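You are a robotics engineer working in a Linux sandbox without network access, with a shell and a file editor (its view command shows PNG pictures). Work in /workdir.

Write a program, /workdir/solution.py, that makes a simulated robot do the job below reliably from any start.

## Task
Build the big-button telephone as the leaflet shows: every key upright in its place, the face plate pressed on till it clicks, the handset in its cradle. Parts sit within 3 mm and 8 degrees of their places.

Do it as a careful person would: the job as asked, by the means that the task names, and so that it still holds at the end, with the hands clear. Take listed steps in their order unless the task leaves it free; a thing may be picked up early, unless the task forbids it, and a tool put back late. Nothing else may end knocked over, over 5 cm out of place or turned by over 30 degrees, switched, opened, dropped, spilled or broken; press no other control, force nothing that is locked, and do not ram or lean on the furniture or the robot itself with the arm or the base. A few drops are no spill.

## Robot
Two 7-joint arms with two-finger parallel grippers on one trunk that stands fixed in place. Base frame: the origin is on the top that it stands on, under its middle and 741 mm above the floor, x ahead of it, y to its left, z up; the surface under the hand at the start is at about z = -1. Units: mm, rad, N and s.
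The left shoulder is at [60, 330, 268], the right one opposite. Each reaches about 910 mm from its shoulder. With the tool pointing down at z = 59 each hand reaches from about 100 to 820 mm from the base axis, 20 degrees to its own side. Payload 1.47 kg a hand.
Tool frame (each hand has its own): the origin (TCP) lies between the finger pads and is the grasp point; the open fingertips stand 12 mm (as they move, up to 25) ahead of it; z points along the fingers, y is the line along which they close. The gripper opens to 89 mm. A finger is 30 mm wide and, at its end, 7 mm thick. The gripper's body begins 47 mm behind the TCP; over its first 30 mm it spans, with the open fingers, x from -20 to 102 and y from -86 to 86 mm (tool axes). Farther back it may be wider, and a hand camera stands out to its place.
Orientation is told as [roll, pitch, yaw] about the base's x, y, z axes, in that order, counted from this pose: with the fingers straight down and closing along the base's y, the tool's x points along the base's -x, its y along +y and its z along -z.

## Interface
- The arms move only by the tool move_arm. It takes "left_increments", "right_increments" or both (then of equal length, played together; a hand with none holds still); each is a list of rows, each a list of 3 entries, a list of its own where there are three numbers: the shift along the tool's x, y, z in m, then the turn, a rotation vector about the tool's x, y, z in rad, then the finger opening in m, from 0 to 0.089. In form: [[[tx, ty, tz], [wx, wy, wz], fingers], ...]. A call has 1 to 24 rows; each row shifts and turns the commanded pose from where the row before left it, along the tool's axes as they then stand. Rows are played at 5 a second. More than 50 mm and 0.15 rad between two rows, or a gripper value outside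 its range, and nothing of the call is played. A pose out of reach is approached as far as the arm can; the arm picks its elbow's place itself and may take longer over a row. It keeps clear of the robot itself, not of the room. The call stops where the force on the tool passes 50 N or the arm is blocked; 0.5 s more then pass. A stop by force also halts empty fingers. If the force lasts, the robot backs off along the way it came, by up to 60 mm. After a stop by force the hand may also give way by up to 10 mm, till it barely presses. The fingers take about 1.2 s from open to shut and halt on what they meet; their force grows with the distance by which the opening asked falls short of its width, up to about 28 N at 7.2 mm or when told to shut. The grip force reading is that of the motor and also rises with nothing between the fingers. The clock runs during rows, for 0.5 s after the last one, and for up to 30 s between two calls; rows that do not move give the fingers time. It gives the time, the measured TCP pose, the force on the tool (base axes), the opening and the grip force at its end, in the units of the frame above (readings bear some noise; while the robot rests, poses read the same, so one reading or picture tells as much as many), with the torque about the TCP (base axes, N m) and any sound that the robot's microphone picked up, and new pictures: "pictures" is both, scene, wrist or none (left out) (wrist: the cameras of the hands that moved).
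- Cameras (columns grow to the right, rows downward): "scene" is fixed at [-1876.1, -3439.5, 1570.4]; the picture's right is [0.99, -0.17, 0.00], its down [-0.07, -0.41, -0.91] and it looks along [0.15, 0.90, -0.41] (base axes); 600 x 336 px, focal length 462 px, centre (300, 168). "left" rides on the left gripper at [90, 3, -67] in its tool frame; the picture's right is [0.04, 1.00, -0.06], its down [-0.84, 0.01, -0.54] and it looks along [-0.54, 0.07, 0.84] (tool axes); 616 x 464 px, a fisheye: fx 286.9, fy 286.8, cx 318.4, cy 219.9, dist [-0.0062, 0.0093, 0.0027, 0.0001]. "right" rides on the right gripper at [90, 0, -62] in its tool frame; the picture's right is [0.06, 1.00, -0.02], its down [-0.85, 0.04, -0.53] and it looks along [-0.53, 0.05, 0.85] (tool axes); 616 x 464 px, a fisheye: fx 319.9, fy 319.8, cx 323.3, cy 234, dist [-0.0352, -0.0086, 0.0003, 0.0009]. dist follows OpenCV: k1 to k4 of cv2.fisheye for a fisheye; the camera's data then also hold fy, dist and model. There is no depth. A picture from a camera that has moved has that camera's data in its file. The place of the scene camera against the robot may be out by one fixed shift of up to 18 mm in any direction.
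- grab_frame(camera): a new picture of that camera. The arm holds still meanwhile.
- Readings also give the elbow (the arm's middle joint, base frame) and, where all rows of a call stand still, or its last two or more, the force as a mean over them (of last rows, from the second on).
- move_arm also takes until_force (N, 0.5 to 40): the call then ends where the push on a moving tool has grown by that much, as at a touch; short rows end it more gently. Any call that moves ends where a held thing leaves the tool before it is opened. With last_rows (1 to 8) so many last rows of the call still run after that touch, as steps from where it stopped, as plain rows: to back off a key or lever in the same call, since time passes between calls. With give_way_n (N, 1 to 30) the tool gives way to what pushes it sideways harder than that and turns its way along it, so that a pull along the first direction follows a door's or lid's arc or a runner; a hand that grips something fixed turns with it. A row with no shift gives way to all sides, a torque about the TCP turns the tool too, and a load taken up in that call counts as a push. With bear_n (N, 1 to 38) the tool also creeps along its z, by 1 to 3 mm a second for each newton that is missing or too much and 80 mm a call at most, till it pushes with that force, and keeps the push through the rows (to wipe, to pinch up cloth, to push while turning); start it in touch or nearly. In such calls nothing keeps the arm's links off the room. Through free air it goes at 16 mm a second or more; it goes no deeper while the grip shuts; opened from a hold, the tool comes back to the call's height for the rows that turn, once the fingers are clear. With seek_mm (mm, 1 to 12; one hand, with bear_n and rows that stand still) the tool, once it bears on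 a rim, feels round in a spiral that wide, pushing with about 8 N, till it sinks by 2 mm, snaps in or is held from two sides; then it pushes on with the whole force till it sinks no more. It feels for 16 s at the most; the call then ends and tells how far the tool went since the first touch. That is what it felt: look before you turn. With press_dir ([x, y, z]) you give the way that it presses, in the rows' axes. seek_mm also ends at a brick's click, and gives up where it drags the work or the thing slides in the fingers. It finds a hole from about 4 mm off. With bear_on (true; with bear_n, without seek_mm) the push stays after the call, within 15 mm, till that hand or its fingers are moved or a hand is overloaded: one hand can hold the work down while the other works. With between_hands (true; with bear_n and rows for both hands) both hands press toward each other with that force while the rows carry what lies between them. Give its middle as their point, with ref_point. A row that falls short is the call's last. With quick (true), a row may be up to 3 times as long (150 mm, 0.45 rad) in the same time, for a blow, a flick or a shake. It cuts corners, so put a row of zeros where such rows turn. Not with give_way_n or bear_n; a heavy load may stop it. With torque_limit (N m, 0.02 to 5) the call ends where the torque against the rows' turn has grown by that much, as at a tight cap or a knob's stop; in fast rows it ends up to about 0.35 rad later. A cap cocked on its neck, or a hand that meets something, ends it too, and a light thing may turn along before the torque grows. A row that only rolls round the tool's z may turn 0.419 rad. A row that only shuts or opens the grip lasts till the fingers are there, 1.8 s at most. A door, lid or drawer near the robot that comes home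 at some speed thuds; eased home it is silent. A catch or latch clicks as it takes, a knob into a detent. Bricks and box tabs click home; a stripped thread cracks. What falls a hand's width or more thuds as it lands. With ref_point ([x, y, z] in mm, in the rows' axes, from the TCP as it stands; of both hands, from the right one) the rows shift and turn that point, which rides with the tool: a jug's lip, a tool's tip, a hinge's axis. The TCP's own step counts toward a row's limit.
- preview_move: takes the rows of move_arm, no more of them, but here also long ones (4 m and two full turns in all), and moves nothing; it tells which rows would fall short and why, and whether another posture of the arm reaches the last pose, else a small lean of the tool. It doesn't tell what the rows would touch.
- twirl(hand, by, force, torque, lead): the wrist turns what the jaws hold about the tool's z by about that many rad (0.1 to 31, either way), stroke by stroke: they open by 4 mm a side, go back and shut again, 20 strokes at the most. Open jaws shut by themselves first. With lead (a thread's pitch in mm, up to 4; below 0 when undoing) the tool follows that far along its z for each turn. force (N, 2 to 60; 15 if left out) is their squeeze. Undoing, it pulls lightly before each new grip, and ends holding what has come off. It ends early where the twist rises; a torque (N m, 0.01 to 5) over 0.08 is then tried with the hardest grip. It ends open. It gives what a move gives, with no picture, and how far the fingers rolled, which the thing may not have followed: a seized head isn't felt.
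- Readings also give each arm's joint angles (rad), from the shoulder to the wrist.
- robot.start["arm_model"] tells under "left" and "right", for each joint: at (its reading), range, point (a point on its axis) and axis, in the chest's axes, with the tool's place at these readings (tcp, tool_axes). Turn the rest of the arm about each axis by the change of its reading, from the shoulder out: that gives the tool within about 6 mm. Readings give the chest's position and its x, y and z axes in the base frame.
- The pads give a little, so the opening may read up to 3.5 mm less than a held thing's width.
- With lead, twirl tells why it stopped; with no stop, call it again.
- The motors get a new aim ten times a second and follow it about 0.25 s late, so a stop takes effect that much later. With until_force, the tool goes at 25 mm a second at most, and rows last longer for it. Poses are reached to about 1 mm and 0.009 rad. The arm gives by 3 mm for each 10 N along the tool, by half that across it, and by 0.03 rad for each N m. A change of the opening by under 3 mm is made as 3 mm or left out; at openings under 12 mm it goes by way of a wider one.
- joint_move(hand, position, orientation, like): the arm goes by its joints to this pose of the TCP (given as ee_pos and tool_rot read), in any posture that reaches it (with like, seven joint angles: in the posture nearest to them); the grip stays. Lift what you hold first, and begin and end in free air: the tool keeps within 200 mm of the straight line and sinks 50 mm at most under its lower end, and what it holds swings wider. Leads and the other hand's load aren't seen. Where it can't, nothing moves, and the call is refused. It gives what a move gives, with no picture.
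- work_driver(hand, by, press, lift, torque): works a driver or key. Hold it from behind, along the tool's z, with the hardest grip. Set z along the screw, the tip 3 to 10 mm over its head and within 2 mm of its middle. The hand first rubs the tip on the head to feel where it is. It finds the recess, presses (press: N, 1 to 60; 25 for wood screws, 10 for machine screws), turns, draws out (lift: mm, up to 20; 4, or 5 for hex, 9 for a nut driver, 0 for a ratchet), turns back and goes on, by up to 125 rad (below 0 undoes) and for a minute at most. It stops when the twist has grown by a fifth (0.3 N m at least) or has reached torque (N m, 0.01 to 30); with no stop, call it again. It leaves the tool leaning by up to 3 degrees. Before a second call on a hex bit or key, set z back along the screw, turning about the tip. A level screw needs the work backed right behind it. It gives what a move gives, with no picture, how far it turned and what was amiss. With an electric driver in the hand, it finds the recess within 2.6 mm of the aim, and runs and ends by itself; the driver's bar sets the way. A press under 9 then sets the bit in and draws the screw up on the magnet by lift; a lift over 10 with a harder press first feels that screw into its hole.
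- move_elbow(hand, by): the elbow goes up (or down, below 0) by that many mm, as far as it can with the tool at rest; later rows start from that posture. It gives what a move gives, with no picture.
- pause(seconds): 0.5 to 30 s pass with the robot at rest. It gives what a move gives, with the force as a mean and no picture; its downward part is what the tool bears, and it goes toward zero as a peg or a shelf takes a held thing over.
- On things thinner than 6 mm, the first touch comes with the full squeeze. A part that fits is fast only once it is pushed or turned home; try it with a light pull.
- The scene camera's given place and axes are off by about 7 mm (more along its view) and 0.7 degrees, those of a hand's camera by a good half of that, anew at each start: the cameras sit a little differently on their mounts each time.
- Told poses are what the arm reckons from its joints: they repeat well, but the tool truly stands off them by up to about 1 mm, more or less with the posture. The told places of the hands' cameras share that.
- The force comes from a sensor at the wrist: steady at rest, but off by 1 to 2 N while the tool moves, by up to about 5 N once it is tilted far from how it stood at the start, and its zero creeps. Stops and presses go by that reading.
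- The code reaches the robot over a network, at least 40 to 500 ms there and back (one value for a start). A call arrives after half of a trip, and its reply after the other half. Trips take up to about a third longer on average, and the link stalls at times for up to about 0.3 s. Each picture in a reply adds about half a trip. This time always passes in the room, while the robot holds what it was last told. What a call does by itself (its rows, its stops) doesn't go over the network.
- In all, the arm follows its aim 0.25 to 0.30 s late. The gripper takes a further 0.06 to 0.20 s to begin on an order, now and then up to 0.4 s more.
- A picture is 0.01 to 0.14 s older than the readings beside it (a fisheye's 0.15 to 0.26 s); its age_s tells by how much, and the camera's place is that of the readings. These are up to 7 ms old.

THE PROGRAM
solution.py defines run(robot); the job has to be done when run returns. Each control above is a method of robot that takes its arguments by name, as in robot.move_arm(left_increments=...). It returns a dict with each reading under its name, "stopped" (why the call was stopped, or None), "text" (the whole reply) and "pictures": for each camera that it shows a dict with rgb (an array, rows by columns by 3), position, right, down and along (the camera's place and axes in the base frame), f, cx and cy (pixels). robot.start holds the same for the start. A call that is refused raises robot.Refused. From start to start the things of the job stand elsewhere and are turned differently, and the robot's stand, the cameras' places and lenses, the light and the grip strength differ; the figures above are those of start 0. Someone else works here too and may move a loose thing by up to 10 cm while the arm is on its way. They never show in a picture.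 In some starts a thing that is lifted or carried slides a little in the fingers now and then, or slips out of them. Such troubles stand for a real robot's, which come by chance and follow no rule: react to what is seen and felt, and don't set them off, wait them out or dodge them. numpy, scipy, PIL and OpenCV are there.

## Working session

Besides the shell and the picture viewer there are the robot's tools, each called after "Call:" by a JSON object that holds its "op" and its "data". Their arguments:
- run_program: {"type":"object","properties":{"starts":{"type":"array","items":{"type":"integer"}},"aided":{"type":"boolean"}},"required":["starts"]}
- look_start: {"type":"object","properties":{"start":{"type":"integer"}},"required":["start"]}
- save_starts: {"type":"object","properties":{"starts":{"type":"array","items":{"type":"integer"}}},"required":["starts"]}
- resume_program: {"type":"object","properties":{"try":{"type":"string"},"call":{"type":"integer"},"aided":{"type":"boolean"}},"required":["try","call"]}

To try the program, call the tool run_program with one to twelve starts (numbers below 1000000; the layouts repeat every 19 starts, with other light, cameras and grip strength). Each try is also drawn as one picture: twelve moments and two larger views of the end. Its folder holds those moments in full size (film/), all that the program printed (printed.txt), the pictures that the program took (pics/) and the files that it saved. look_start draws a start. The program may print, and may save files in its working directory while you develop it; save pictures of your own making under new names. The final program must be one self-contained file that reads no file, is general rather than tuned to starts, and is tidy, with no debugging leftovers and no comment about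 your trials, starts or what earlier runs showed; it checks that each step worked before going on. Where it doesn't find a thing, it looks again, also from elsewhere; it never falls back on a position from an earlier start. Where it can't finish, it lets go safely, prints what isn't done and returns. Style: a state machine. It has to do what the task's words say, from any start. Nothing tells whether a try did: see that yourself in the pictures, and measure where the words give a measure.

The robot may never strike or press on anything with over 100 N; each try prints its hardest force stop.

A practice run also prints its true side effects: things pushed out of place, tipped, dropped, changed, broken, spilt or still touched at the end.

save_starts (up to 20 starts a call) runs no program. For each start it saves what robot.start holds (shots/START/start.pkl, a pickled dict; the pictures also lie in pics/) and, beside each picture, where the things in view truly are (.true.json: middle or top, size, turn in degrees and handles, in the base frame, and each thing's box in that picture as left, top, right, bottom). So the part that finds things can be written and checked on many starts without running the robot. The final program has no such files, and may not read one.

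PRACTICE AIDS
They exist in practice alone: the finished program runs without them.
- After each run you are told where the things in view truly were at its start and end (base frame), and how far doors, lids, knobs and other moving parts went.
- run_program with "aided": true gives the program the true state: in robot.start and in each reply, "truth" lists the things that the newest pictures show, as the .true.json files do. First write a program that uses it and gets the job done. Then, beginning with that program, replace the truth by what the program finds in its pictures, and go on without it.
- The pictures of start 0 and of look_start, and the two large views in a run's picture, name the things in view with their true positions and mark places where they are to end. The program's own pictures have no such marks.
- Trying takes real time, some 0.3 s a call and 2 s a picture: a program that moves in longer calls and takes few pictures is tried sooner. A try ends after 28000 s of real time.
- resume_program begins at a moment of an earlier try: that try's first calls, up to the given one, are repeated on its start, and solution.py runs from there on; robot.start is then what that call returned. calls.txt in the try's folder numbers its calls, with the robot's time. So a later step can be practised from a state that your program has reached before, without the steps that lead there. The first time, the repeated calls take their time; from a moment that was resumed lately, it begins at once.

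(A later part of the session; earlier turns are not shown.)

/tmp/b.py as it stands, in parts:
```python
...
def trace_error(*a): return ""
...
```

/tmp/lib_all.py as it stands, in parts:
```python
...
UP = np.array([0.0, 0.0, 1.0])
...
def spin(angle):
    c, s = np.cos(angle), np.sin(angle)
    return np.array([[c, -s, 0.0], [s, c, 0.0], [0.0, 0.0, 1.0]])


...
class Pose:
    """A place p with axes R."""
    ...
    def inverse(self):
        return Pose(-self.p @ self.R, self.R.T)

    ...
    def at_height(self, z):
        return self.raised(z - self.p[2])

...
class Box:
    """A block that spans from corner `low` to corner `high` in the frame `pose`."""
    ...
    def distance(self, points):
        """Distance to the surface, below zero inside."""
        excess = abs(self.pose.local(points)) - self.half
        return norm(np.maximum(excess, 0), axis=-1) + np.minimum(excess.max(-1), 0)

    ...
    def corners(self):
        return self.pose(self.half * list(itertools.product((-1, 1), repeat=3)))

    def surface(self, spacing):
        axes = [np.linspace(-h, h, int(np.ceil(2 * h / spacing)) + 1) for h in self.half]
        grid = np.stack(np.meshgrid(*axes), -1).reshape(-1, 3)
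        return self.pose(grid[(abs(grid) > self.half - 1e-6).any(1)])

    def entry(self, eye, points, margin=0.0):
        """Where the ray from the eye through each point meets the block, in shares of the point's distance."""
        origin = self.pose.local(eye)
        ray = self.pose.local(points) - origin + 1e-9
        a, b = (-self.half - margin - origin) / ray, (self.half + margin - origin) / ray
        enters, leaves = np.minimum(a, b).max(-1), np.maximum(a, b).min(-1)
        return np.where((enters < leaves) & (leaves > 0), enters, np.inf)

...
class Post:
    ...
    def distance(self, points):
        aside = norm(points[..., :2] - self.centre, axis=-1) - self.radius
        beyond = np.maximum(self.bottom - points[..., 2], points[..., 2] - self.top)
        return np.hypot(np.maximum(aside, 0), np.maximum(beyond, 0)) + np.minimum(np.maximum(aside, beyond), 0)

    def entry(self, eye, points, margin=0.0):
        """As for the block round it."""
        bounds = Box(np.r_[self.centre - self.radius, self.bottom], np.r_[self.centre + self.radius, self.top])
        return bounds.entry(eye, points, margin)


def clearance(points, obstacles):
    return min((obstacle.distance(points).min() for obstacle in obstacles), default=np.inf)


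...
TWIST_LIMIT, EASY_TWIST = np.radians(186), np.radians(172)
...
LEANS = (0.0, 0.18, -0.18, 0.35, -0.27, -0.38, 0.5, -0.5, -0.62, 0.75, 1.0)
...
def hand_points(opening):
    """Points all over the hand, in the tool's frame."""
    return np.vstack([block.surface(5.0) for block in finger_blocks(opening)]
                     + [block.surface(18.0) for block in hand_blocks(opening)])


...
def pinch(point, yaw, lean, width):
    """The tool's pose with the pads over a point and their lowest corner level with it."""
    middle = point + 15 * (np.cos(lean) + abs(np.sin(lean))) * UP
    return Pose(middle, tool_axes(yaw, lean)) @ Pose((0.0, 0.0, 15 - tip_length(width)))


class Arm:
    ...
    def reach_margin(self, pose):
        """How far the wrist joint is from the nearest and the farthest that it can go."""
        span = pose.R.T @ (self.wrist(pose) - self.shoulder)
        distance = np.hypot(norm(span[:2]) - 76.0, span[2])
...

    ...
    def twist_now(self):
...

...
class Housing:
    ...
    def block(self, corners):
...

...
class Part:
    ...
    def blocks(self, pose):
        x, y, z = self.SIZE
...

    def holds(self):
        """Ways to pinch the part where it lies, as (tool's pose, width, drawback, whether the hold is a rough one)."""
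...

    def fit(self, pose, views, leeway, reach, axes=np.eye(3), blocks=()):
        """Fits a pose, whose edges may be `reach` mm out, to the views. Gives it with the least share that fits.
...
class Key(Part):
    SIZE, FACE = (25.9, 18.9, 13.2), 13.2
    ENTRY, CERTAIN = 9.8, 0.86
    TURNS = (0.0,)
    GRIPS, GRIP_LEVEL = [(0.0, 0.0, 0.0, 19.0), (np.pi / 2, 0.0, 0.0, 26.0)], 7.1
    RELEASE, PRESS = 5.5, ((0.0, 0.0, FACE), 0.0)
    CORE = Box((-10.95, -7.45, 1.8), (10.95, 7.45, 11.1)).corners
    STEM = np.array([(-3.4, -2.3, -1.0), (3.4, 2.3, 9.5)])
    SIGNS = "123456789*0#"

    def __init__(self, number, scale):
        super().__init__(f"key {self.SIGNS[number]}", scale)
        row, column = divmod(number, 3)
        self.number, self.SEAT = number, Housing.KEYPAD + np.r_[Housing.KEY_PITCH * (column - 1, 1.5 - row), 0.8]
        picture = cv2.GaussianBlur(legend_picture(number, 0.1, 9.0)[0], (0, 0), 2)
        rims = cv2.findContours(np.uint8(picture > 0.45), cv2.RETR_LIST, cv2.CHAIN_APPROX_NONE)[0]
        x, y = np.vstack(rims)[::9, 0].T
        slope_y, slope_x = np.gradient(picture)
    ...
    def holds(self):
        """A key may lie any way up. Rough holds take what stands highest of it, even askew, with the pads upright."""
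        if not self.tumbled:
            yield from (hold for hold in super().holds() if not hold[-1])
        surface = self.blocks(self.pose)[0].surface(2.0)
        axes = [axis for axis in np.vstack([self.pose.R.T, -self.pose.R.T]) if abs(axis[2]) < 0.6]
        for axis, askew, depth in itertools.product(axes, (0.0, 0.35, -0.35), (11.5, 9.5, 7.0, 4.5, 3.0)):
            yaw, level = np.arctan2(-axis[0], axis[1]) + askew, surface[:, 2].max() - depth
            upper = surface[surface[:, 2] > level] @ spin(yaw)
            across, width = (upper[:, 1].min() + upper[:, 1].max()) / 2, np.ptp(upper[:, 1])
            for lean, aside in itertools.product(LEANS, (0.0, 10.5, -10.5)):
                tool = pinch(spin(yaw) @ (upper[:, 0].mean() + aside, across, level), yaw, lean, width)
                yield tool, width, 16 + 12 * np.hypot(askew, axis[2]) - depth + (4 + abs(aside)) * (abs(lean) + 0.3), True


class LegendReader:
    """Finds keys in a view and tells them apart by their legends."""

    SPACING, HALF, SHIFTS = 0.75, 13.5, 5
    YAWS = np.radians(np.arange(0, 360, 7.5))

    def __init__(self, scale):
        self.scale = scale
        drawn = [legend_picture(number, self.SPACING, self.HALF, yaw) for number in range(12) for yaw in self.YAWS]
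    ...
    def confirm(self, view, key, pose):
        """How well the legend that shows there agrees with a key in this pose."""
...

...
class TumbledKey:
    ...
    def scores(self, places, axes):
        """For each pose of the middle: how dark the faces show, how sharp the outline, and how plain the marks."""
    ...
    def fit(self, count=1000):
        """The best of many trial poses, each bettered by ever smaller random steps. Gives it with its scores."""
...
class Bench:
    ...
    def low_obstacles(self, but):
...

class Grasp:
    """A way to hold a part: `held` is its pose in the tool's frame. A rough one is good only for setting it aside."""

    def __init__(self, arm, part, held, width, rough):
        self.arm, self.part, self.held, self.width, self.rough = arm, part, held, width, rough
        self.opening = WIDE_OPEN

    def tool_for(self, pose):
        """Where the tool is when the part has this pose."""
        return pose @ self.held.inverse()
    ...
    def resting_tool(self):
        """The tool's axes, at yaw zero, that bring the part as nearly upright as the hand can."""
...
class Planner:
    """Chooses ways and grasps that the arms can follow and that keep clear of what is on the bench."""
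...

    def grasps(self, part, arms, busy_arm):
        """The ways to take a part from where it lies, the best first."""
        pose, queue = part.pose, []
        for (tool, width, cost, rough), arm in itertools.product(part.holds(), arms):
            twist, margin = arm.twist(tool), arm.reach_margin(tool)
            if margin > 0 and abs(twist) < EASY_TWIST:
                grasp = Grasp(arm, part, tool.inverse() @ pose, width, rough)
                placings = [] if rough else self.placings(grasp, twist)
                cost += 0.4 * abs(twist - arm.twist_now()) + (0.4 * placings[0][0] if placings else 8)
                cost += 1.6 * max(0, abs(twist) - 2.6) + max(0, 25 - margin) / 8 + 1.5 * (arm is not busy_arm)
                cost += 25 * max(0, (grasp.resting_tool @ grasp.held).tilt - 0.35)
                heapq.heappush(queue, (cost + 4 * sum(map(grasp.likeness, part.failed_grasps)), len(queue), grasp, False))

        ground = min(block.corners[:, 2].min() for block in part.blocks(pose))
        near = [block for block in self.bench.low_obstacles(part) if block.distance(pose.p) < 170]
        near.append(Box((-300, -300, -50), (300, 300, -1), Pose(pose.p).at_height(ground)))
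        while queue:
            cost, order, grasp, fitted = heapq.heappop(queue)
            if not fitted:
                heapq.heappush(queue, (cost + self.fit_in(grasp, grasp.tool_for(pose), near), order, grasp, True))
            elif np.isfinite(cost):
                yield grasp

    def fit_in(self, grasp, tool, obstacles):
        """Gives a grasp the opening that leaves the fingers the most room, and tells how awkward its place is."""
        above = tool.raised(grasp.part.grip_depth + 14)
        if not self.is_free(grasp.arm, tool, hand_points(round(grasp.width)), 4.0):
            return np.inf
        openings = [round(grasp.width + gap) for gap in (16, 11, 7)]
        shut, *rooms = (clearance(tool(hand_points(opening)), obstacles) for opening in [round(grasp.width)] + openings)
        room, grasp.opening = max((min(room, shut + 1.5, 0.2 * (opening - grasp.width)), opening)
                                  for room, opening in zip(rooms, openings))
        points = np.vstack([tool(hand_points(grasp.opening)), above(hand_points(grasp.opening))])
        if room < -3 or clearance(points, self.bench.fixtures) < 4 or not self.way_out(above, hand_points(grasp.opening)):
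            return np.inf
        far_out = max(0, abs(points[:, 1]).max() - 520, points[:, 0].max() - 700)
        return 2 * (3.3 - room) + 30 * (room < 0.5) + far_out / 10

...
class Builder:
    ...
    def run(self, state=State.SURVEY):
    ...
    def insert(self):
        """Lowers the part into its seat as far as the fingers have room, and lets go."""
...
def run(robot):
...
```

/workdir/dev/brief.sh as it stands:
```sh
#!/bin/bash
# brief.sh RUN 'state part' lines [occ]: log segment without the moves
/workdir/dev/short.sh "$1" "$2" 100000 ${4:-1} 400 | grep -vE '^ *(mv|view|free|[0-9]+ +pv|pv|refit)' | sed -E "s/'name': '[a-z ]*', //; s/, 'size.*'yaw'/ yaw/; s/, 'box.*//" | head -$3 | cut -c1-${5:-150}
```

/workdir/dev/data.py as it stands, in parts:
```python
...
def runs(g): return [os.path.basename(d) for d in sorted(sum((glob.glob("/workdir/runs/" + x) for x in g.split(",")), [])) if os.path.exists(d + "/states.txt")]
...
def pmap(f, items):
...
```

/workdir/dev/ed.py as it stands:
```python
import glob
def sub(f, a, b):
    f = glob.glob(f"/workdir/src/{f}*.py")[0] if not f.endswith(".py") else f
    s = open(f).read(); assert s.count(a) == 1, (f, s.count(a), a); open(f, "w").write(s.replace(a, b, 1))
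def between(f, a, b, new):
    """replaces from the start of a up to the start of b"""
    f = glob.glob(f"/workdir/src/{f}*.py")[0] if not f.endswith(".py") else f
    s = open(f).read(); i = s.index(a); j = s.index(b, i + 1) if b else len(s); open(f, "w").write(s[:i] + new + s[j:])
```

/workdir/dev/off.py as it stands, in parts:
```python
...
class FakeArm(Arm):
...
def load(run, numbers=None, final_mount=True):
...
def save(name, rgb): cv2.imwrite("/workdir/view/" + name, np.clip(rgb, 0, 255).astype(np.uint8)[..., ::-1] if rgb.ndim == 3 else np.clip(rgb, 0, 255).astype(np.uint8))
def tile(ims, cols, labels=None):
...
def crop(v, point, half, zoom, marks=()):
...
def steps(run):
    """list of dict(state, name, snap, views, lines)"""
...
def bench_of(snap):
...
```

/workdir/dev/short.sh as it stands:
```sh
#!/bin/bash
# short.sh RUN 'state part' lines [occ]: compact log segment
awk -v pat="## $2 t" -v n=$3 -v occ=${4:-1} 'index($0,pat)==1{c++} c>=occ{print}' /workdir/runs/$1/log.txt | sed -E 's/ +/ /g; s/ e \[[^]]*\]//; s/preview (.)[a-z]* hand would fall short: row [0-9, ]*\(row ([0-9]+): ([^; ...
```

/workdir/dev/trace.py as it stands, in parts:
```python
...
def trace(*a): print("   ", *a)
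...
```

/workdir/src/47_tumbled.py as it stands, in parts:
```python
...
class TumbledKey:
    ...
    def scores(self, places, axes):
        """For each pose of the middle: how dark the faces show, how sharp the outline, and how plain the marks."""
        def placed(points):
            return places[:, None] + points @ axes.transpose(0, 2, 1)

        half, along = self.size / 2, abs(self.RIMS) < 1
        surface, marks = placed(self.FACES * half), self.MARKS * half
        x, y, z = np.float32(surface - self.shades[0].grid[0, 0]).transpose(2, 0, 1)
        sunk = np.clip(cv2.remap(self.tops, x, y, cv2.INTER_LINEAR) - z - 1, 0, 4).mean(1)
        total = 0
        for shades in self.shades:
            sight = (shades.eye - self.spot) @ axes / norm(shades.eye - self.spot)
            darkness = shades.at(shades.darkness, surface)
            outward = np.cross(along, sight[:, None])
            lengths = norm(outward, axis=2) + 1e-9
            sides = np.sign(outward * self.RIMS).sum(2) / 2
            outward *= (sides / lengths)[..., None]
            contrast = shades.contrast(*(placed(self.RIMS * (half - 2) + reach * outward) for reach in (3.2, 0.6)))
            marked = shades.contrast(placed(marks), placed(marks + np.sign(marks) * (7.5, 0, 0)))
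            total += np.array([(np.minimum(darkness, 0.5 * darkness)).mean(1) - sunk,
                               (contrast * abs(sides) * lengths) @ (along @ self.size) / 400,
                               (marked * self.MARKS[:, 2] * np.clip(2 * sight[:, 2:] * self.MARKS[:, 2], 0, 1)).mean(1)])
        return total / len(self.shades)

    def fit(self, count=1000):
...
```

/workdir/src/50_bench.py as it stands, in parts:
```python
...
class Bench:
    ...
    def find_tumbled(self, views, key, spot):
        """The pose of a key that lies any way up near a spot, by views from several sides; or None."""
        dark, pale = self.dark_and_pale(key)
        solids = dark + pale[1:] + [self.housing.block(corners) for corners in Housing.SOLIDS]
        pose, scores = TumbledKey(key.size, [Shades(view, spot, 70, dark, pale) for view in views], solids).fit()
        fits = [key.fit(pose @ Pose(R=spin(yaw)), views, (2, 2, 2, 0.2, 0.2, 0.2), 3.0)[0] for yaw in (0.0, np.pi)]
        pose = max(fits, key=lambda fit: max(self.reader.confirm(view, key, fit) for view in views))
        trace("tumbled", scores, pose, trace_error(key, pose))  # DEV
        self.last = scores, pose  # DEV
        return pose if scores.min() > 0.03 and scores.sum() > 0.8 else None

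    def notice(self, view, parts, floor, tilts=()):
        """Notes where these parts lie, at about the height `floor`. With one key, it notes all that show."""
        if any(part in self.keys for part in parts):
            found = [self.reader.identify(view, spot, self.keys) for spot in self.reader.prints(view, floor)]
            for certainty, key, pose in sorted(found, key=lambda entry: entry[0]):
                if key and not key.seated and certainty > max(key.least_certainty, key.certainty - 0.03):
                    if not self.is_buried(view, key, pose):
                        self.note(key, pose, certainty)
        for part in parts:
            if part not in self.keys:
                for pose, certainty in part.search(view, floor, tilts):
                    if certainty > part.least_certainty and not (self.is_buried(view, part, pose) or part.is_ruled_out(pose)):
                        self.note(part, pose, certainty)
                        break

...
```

View /workdir/view/a.png

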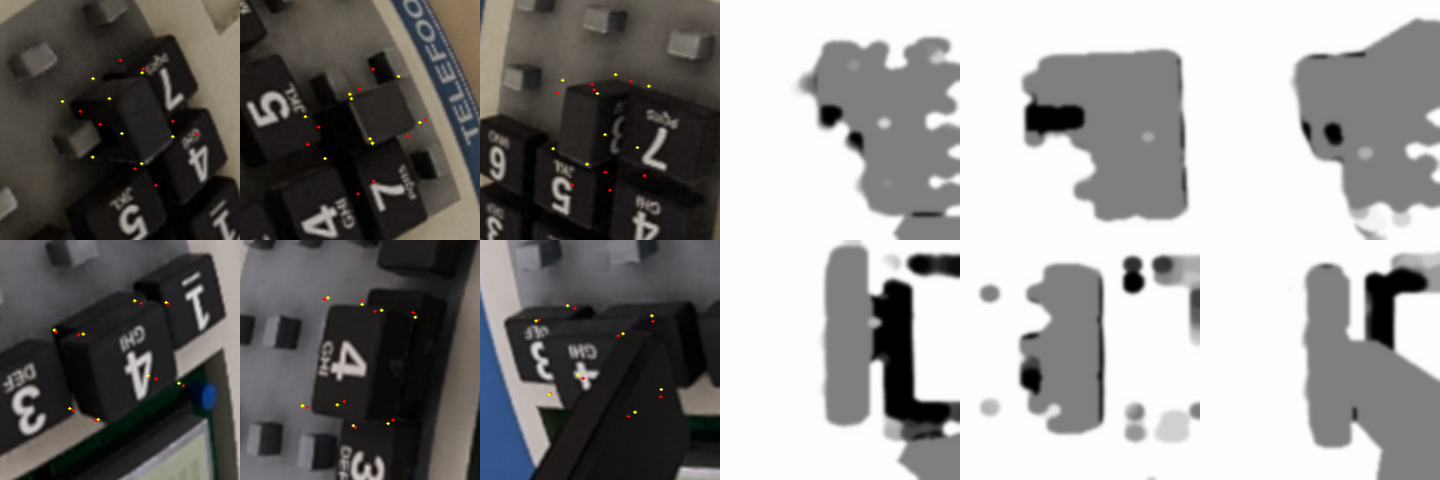

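```bash
cd /workdir && export OMP_NUM_THREADS=1 OPENBLAS_NUM_THREADS=1 && time python3 dev/t_tum.py '020*,026*' && PYTHONPATH=dev python3 - <<'EOF'
from ed import *
sub("47","""            total += np.array([(np.minimum(darkness, 0.5 * darkness)).mean(1) - sunk,""","""            total += np.array([(np.minimum(darkness, 0.5 * darkness)).mean(1),""")
sub("47","""        return total / len(self.shades)
""","""        dark, sharp, plain = total / len(self.shades)
        return np.array([dark + 2.5 * np.clip(dark, 0, 0.1) - sunk, sharp, plain])
""")
between("50","        fits = [key.fit(pose @","    def notice",'''        guesses = [pose, pose @ Pose(R=spin(np.pi)), key.pose]
        fits = [key.fit(guess, views, (3, 3, 3, 0.2, 0.2, 0.2), 4.0)[0] for guess in guesses if guess]
        legends = [sorted(self.reader.confirm(view, key, fit) for view in views)[-2:] for fit in fits]
        best = np.argmax(np.sum(legends, axis=1))
        trace("tumbled", scores, np.array(legends[best]), fits[best], trace_error(key, fits[best]))  # DEV
        self.last = scores, fits[best]  # DEV
        return fits[best] if min(legends[best]) > 0.75 or (scores.min() > 0.1 and scores.sum() > 0.9) else None

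''')
EOF
python3 dev/t_tum.py '020*,026*'
```

```text
start25 94 tilt 90 z 29.0 e [-0.8  5.2  3.3] dt -64 tall 6 [0.2  0.45 0.25] 0.90
start25 97 tilt 180 z 5.0 e [ 0.6 -0.2  2.4] dt -11 tall 5 [0.11 0.74 0.5 ] 1.35
start25 119 tilt 48 z 39.0 e [ 8.7 15.9 -1.6] dt 116 tall -5 [0.41 0.35 0.47] 1.22
start25 122 tilt 47 z 39.0 e [ 4.2 16.6 -2.8] dt 108 tall 1 [0.38 0.36 0.46] 1.20
start25 268 tilt 16 z 21.0 e [19.5 -4.6  1.8] dt 121 tall 8 [0.08 0.43 0.35] 0.86
start25 272 tilt 0 z 19.0 e [20.5 -4.8  1.5] dt 139 tall 15 [0.08 0.35 0.41] 0.84
start36 182 tilt 180 z 10.0 e [ 21.4 -20.1   0.4] dt -176 tall 1 [0.4  0.81 0.49] 1.70
start25 34 tilt 180 z 26.0 e [-0.1  4.  -1.2] dt -3 tall 1 [0.23 0.37 0.43] 1.04
start25 112 tilt 154 z 31.0 e [ 0.8  0.8 -3.9] dt 14 tall -4 [0.28 0.57 0.4 ] 1.25
start25 156 tilt 146 z 36.0 e [-0.9  4.3 -2.4] dt 23 tall -8 [0.19 0.32 0.48] 0.99
start35 32 tilt 0 z 45.0 e [ 0.7 -0.6  0.5] dt 1 tall -0 [-0.05  0.63  0.43] 1.01
start36 134 tilt 90 z 38.0 e [1.8 2.6 2.8] dt -76 tall -6 [0.07 0.47 0.24] 0.77
start5 65 tilt 0 z 43.0 e [-0.1  0.2  0.1] dt 1 tall 0 [0.02 0.42 0.48] 0.92
135 cases, bad 13 median err 1.0 tilt err 1.0 time 2.7
good scores [0.82 1.2  1.47 1.59]
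start25 97 tilt 180 z 5.0 e [ 0.5 -0.2  2.4] dt -11 tall 5 [0.36 0.74 0.5 ] 1.60
start25 119 tilt 48 z 39.0 e [ 8.7 15.9 -1.6] dt 115 tall -5 [0.66 0.34 0.47] 1.47
start25 122 tilt 47 z 39.0 e [ 4.5 16.3 -1.6] dt 116 tall -2 [0.63 0.36 0.46] 1.45
start25 272 tilt 0 z 19.0 e [20.5 -4.8  1.3] dt 140 tall 15 [0.31 0.4  0.37] 1.08
start25 34 tilt 180 z 26.0 e [ 0.1  4.9 -1.9] dt -16 tall 7 [0.48 0.38 0.42] 1.29
start25 156 tilt 146 z 36.0 e [-0.2  5.2 -1.5] dt -5 tall -4 [0.46 0.38 0.42] 1.26
start36 40 tilt 180 z 10.0 e [-0.2 -0.3 -0.1] dt -18 tall 8 [0.67 0.91 0.5 ] 2.08
start36 134 tilt 90 z 38.0 e [2.  3.8 3.4] dt -54 tall 3 [0.34 0.45 0.23] 1.02
135 cases, bad 8 median err 0.9 tilt err 0.9 time 2.7
good scores [0.95 1.41 1.7  1.83]
real	3m26.263s
user	6m10.793s
sys	0m0.897s
```

```bash
cd /workdir && dev/brief.sh 026_start7 'align key 3' 200 | grep -vE "^## (regroup|inspect|search)" | awk '/key 4/{exit} 1' | head -60; for p in 'circuit board' 'face plate' handset display; do dev/short.sh 016_start19 "pick $p" 12 | grep " mv" | sed -n '2p;5p;6p' | cut -c1-110; done
```

```text
## align key 3 t514.0
 DROP 0 key 3 [310.42 -11.28 42.49] {'centre': [235.0, -73.0, 14.0] yaw: 74.0, 'tilt': 83, 'foot_top_z': [-1.0, 28.0]}
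key 3, align: practice drop
 note key 8 (350.5, -76.5, 8.4) yaw -177.9 tilt 2.1 0.97
## locate key 3 t537.4
 tumbled [0.31 0.76 0.38] (240.5, -74.5, 12.8) yaw 56.0 tilt 82.0 TRUE-est [ 0.8 -0. 0.3] yaw 18 tilt 83
## pick key 3 t561.0
 grasp lean 1.25 width 12.7 open 29 rough 1 left 0.26
key 3, pick: the fingers did not close on it as they should
 note key 8 (351.1, -79.1, 0.3) yaw -176.6 tilt 0.8 0.96
 note key 8 (349.2, -77.3, 10.9) yaw -178.0 tilt 4.0 0.94
## locate key 3 t588.9
 note key 8 (351.3, -79.0, 2.2) yaw -177.4 tilt 0.7 0.99
 tumbled [-0.25 0.54 0.16] (328.3, 22.8, 34.8) yaw 5.2 tilt 72.5 TRUE-est [-100.5 -96.4 -22.8] yaw 69 tilt 90
## locate key 3 t614.3
 tumbled [0.29 0.78 0.34] (239.5, -74.8, 13.8) yaw 47.8 tilt 88.8 TRUE-est [ 0.8 -0. 0. ] yaw 26 tilt 90
## pick key 3 t641.0
 grasp lean 1.28 width 10.7 open 27 rough 1 left 0.28
key 3, pick: the fingers did not close on it as they should
## locate key 3 t658.0
 tumbled [0.28 0.77 0.33] (239.4, -75.2, 13.4) yaw 48.7 tilt 88.8 TRUE-est [ 0.9 -0.7 0.5] yaw 24 tilt 90
## pick key 3 t680.2
 grasp lean 1.28 width 6.3 open 22 rough 1 left 0.28
key 3, pick: the fingers did not close on it as they should
 note key 8 (350.3, -76.6, 6.9) yaw -177.1 tilt 2.2 0.96
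 note key 7 (389.7, -76.9, 8.1) yaw 23.2 tilt 2.8 0.97
## locate key 3 t715.8
 note key 8 (351.9, -78.7, 0.6) yaw -176.2 tilt 1.8 0.99
 tumbled [-0.23 0.4 0.35] (329.5, 12.1, 54.6) yaw -29.8 tilt 138.2 TRUE-est [-98.8 -87.1 -35.7] yaw 103 tilt 90
 note key 7 (393.8, -79.4, 1.6) yaw 22.2 tilt 1.2 0.99
 note key 8 (351.8, -76.2, 7.5) yaw -177.8 tilt 1.6 0.97
## locate key 3 t741.1
 note key 8 (350.2, -79.7, 1.1) yaw -176.9 tilt 0.4 0.96
 tumbled [0.33 0.77 0.37] (240.7, -75.2, 13.9) yaw 47.9 tilt 90.8 TRUE-est [ 0.6 -0.7 0.1] yaw 25 tilt 90
## pick key 3 t760.1
 grasp lean 1.08 width 10.6 open 27 rough 1 left 0.09
key 3, pick: the fingers did not close on it as they should
 note key 9 (231.3, -191.6, 9.8) yaw 1.9 tilt 1.8 0.95
 note key 7 (390.9, -78.6, 7.1) yaw 22.5 tilt 2.2 0.97
## locate key 3 t777.5
 note key 8 (350.1, -79.7, 0.9) yaw -177.2 tilt 0.6 0.96
 note key 9 (226.9, -198.8, 0.4) yaw 3.8 tilt 0.6 0.99
 tumbled [0.33 0.75 0.36] (241.5, -75.8, 13.5) yaw 47.1 tilt 90.6 TRUE-est [-0.3 -0.2 0.6] yaw 25 tilt 90
## pick key 3 t797.6
 grasp lean 1.40 width 6.2 open 22 rough 1 left 0.40
key 3, pick: the fingers did not close on it as they should
 note key 7 (393.2, -79.8, 0.9) yaw 22.2 tilt 1.1 0.99
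## locate key 3 t814.2
 tumbled [-0.21 0.35 0.32] (319.3, 31.6, 36.5) yaw -168.9 tilt 28.2 TRUE-est [ -83.6 -108.7 -28.2] yaw -120 tilt 89
 note key 7 (391.9, -77.8, 8.2) yaw 23.4 tilt 3.2 0.97
## locate key 3 t844.7
 note key 8 (350.1, -79.7, 1.5) yaw -176.8 tilt 0.4 0.96
 tumbled [0.33 0.78 0.38] (242.0, -75.5, 13.5) yaw 47.1 tilt 88.9 TRUE-est [ 0.2 -0.6 0.3] yaw 24 tilt 89
## pick key 3 t862.5
 grasp lean 1.17 width 6.3 open 22 rough 1 left 0.17
key 3, pick: the fingers did not close on it as they should
 note key 7 (392.0, -80.1, 2.1) yaw 22.0 tilt 3.1 0.98
## locate key 3 t896.7
 tumbled [-0.23 0.4 0.37] (324.6, 36.5, 37.8) yaw 176.3 tilt 23.1 TRUE-est [ -84.1 -105.8 -34.8] yaw -107 tilt 90
## locate key 3 t925.5
 mv r t86.2 n1 [ 475.1 -144.1 60.2] rot [ -5.9 -2. -19.4] F [ 0.2 0. -0.4] w 48.7 0.1 q [ 0.7 0.3 -0.3 2.2 -0.
 mv r t90.2 n2 [ 475.3 -144.9 53.3] rot [ -5.7 -1.9 -19.5] F [ 0.1 -0.3 -0.8] w 32.5 27.9 q [ 0.7 0.3 -0.3 2.3
 mv r t93.9 n15 [388.2 46.6 77.7] rot [ 0. 0.3 -89.4] F [ 0.1 -0.2 -0.6] w 32.5 28.2 q [ 1.1 0.3 -0.2 2.1 0.1 
 mv l t762.7 n1 [357.6 339.7 68.3] rot [ 0.4 -4. -98. ] F [ 0.1 0.1 -0.2] w 29.6 0.1 q [ 0.4 -0.3 -0.6 2.8 -0.
 mv l t766.7 n2 [357.1 339.4 58. ] rot [ 0.4 -4. -97.5] F [ 0.1 -0.2 -1. ] w 13.6 27.5 q [ 0.4 -0.3 -0.6 2.8 -
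 mv l t768.5 n13 [358.9 202.1 92.4] rot [ 0.2 -2.1 -97.7] F [ 0.2 0. -0.1] w 0.0 22.8 q [ 0.6 -0.3 -0.3 2.7 -0
 mv l t877.1 n1 [353. 469.3 84.1] rot [ 0.1 0.2 -160.6] F [ 0.1 0.1 -0.1] w 62.1 0.0 q [-0.4 -0.2 -0.1 2.7 -0.
 mv l t882.0 n2 [353. 468.6 63.4] rot [ 0. 0.2 -160.6] F [ 0. 0. -1.6] w 46.4 27.8 q [-0.4 -0.2 -0.1 2.8 -0. 0
 mv l t883.6 n12 [344.3 370.6 102. ] rot [ 0.1 0. -166.1] F [-0.1 0.1 -0.3] w 0.0 1.6 q [-0.2 -0.4 0.1 2.8 0. 
 mv r t210.1 n1 [ 397. -328.9 61.6] rot [ -0.1 0.2 152.5] F [ 0.3 -0.1 -0.1] w 42.3 0.0 q [-0.3 -0.1 0.3 2.7 0
 mv r t214.0 n2 [ 397.3 -328. 55.1] rot [ -0.1 0.2 152.5] F [ 0.3 -0.3 -0.4] w 26.7 28.2 q [-0.3 -0.1 0.3 2.7 
 mv r t218.9 n21 [389. 47. 85.] rot [ -0.1 0.3 -89.1] F [ 0.4 -0.3 -0.6] w 26.7 28.7 q [ 0.3 0.4 0.6 2.1 -0.3 
```

```bash
cd /workdir && export OMP_NUM_THREADS=1 OPENBLAS_NUM_THREADS=1 && PYTHONPATH=dev python3 - <<'EOF'
from ed import *
between("45","        surface = self.blocks(self.pose)[0].surface(2.0)","class LegendReader",'''        surface = self.blocks(self.pose)[0].surface(2.0)
        sides = [(way * axis, size) for axis, size in zip(self.pose.R.T, self.size) for way in (1, -1)]
        for (axis, size), askew, depth in itertools.product(sides, self.SKEWS, self.DEPTHS):
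            yaw, level = np.arctan2(-axis[0], axis[1]) + askew, surface[:, 2].max() - depth
            upper = surface[surface[:, 2] > level]
            if abs(axis[2]) > 0.6 or np.ptp(upper @ axis) < size - 0.1:
                continue
            x, y, _ = (upper @ spin(yaw)).T
            for lean, aside in itertools.product(LEANS, (0.0, 10.5, -10.5)):
                tool = pinch(spin(yaw) @ (x.mean() + aside, (y.min() + y.max()) / 2, level), yaw, lean, np.ptp(y))
                drawback = 16 + 12 * np.hypot(askew, axis[2]) - depth + (4 + abs(aside)) * (abs(lean) + 0.3)
                yield tool, np.ptp(y), drawback, True


''')
sub("45","""    SIGNS = "123456789*0#"
""","""    SKEWS, DEPTHS = (0.0, 0.35, -0.35, 0.7, -0.7), (15.0, 11.5, 9.5, 7.0, 4.5, 3.0)
    SIGNS = "123456789*0#"
""")
between("60","    def grasps(self, part","    def fit_in",'''    def grasps(self, part, arms, busy_arm):
        """The ways to take a part from where it lies, the best first."""
        pose = part.pose
        ground = min(block.corners[:, 2].min() for block in part.blocks(pose))
        near = [block for block in self.bench.low_obstacles(part) if block.distance(pose.p) < 170]
        near.append(Box((-300, -300, -50), (300, 300, -1), Pose(pose.p).at_height(ground)))
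        choices = sorted(((cost + 1.5 * (arm is not busy_arm), Grasp(arm, part, tool.inverse() @ pose, width, rough))
                          for tool, width, cost, rough in part.holds() for arm in arms), key=lambda choice: choice[0])
        choices = with_costs(choices, lambda grasp: self.effort(grasp, grasp.tool_for(pose)))
        return (grasp for _, grasp in with_costs(choices, lambda grasp: self.fit_in(grasp, grasp.tool_for(pose), near)))

    def effort(self, grasp, tool):
        """How awkward a grasp is for the arm, from the taking to the putting down."""
        arm = grasp.arm
        twist, margin = arm.twist(tool), arm.reach_margin(tool)
        if margin <= 0 or abs(twist) >= EASY_TWIST:
            return np.inf
        placings = [] if grasp.rough else self.placings(grasp, twist)
        turning = 0.4 * abs(twist - arm.twist_now()) + (0.4 * placings[0][0] if placings else 8)
        strain = 1.6 * max(0, abs(twist) - 2.6) + max(0, 25 - margin) / 8
        left_tilted = 25 * max(0, (grasp.resting_tool @ grasp.held).tilt - 0.35)
        return turning + strain + left_tilted + 4 * sum(map(grasp.likeness, grasp.part.failed_grasps))

''')
sub("60","""class Grasp:
""",'''def with_costs(choices, extra_cost):
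    """Adds a cost to each of these sorted (cost, choice) pairs and sorts them anew, only as far as they are needed."""
    queue = []
    for order, (cost, choice) in enumerate(choices):
        while queue and queue[0][0] <= cost:
            yield heapq.heappop(queue)[::2]
        heapq.heappush(queue, (cost + extra_cost(choice), order, choice))
    yield from (entry[::2] for entry in sorted(queue) if np.isfinite(entry[0]))


class Grasp:
''')
EOF
cat > dev/t_rough.py <<'EOF'
"""first grasps for each tumbled key"""
import sys; sys.path.insert(0, "/workdir/dev")
from data import *
def one(run):
  out=[]; last=None
  for s in steps(run):
    if s["state"]=="locate": last=s
    if s["state"]=="pick" and s["name"].startswith("key") and not s["views"] and last and (len(sys.argv)<3 or s["name"]==sys.argv[2]):
        B,p=bench_of(s["snap"]); p.tumbled=True
        arms = [FakeArm("left"), FakeArm("right")]
        for a in arms: a.twist_now = lambda: 0.0
        P=Planner(B); t0=time.time(); G=list(itertools.islice(P.grasps(p,arms,arms[0]),3)); top=p.blocks(p.pose)[0].corners[:,2].max()
        near=B.low_obstacles(p); L=[]
        for g in G:
            T=g.tool_for(p.pose); pts=T(hand_points(g.opening))
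            L.append("w%.0f d%.0f ln%.0f left%.2f room%.1f"%(g.width,top-T(hand_points(round(g.width)))[:,2].min(),180-np.degrees(T.tilt),(g.resting_tool@g.held).tilt,clearance(pts,near)))
        out.append("%s %s v%d z%.0f t%.0f %.1fs | "%(run[4:],p.name,last["views"][0],p.pose(p.size*UP/2)[2]-B.housing.pose.p[2],np.degrees(p.pose.tilt),time.time()-t0)+" | ".join(L))
  return out
print("\n".join(pmap(one,runs(sys.argv[1]))))
EOF
python3 dev/t_rough.py 026_start7; cat > /tmp/v.py <<'EOF'
import sys; sys.path.insert(0, "/workdir/dev")
from off import *
ims=[]
def show(run,state,name,occ,tn):
    s=[s for s in steps(run) if s["state"]==state and s["name"]==name][occ]
    V=load(run,s["views"])
    for v in list(V.values())[:3]: ims.append(np.clip(crop(v,v.truth[tn]["centre"],70,2)*1.2,0,255))
show("026_start7","locate","key 3",0,"three keycap")
save("a.png",tile(ims,3))
EOF
python3 /tmp/v.py
```

```text
start7 key 1 v30 z6 t177 1.9s | w31 d11 ln36 left1.48 room3.2 | w26 d9 ln36 left1.58 room3.2 | w31 d11 ln36 left1.48 room3.2
start7 key 1 v33 z-11 t91 0.3s | w26 d15 ln15 left0.32 room24.2 | w26 d15 ln22 left0.21 room23.8 | w26 d15 ln29 left0.09 room16.3
start7 key 2 v44 z9 t90 1.2s | w26 d9 ln43 left0.21 room3.2 | w26 d9 ln36 left0.00 room2.8 | w26 d11 ln36 left0.00 room1.6
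start7 key 3 v55 z-7 t82 5.3s | w30 d9 ln43 left0.40 room1.1 | w31 d15 ln22 left0.40 room1.0 | w30 d9 ln43 left0.40 room1.1
start7 key 3 v63 z-7 t89 3.5s | w32 d15 ln22 left0.40 room0.9 | w32 d15 ln29 left0.36 room1.1 | w32 d15 ln22 left0.40 room0.9
start7 key 3 v67 z-7 t89 3.5s | w32 d15 ln22 left0.40 room0.8 | w32 d15 ln29 left0.36 room1.1 | w32 d15 ln22 left0.40 room0.8
start7 key 3 v75 z-7 t91 3.2s | w32 d15 ln22 left0.40 room1.1 | w32 d15 ln29 left0.35 room1.0 | w32 d15 ln22 left0.40 room1.1
start7 key 3 v79 z-7 t91 2.9s | w32 d15 ln22 left0.40 room1.0 | w32 d15 ln29 left0.35 room1.7 | w32 d15 ln15 left0.46 room0.9
start7 key 3 v87 z-7 t89 3.0s | w32 d15 ln22 left0.40 room1.3 | w32 d15 ln15 left0.45 room1.1 | w32 d15 ln29 left0.36 room2.0
start7 key 3 v95 z-11 t96 11.3s | w29 d9 ln36 left0.35 room0.8 | w29 d9 ln36 left0.35 room0.8 | w29 d7 ln29 left0.39 room0.8
start7 key 3 v100 z-14 t178 0.8s | w26 d11 ln36 left1.49 room10.4 | w26 d15 ln36 left1.49 room9.9 | w19 d12 ln36 left1.52 room3.3
start7 key 3 v103 z-15 t177 0.8s | w26 d11 ln57 left1.47 room17.3 | w19 d12 ln36 left1.50 room14.6 | w26 d15 ln57 left1.47 room14.3
start7 key 3 v106 z-11 t90 0.3s | w26 d15 ln15 left0.31 room18.9 | w26 d15 ln22 left0.20 room7.4 | w26 d15 ln15 left0.31 room18.9
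start7 key 4 v117 z-14 t176 0.8s | w26 d15 ln36 left1.46 room5.4 | w26 d11 ln36 left1.46 room6.0 | w26 d9 ln36 left1.46 room6.1
start7 key 4 v120 z-11 t90 0.2s | w26 d15 ln15 left0.30 room29.8 | w26 d15 ln22 left0.19 room27.9 | w26 d15 ln10 left0.39 room31.3
start7 key 5 v131 z12 t18 6.3s | w26 d7 ln0 left0.07 room2.8 | w26 d7 ln10 left0.07 room3.7 | w26 d7 ln10 left0.07 room3.7
start7 key 5 v134 z19 t18 0.9s | w26 d12 ln0 left0.03 room3.9 | w26 d12 ln0 left0.03 room3.9 | w26 d12 ln10 left0.03 room4.0
```

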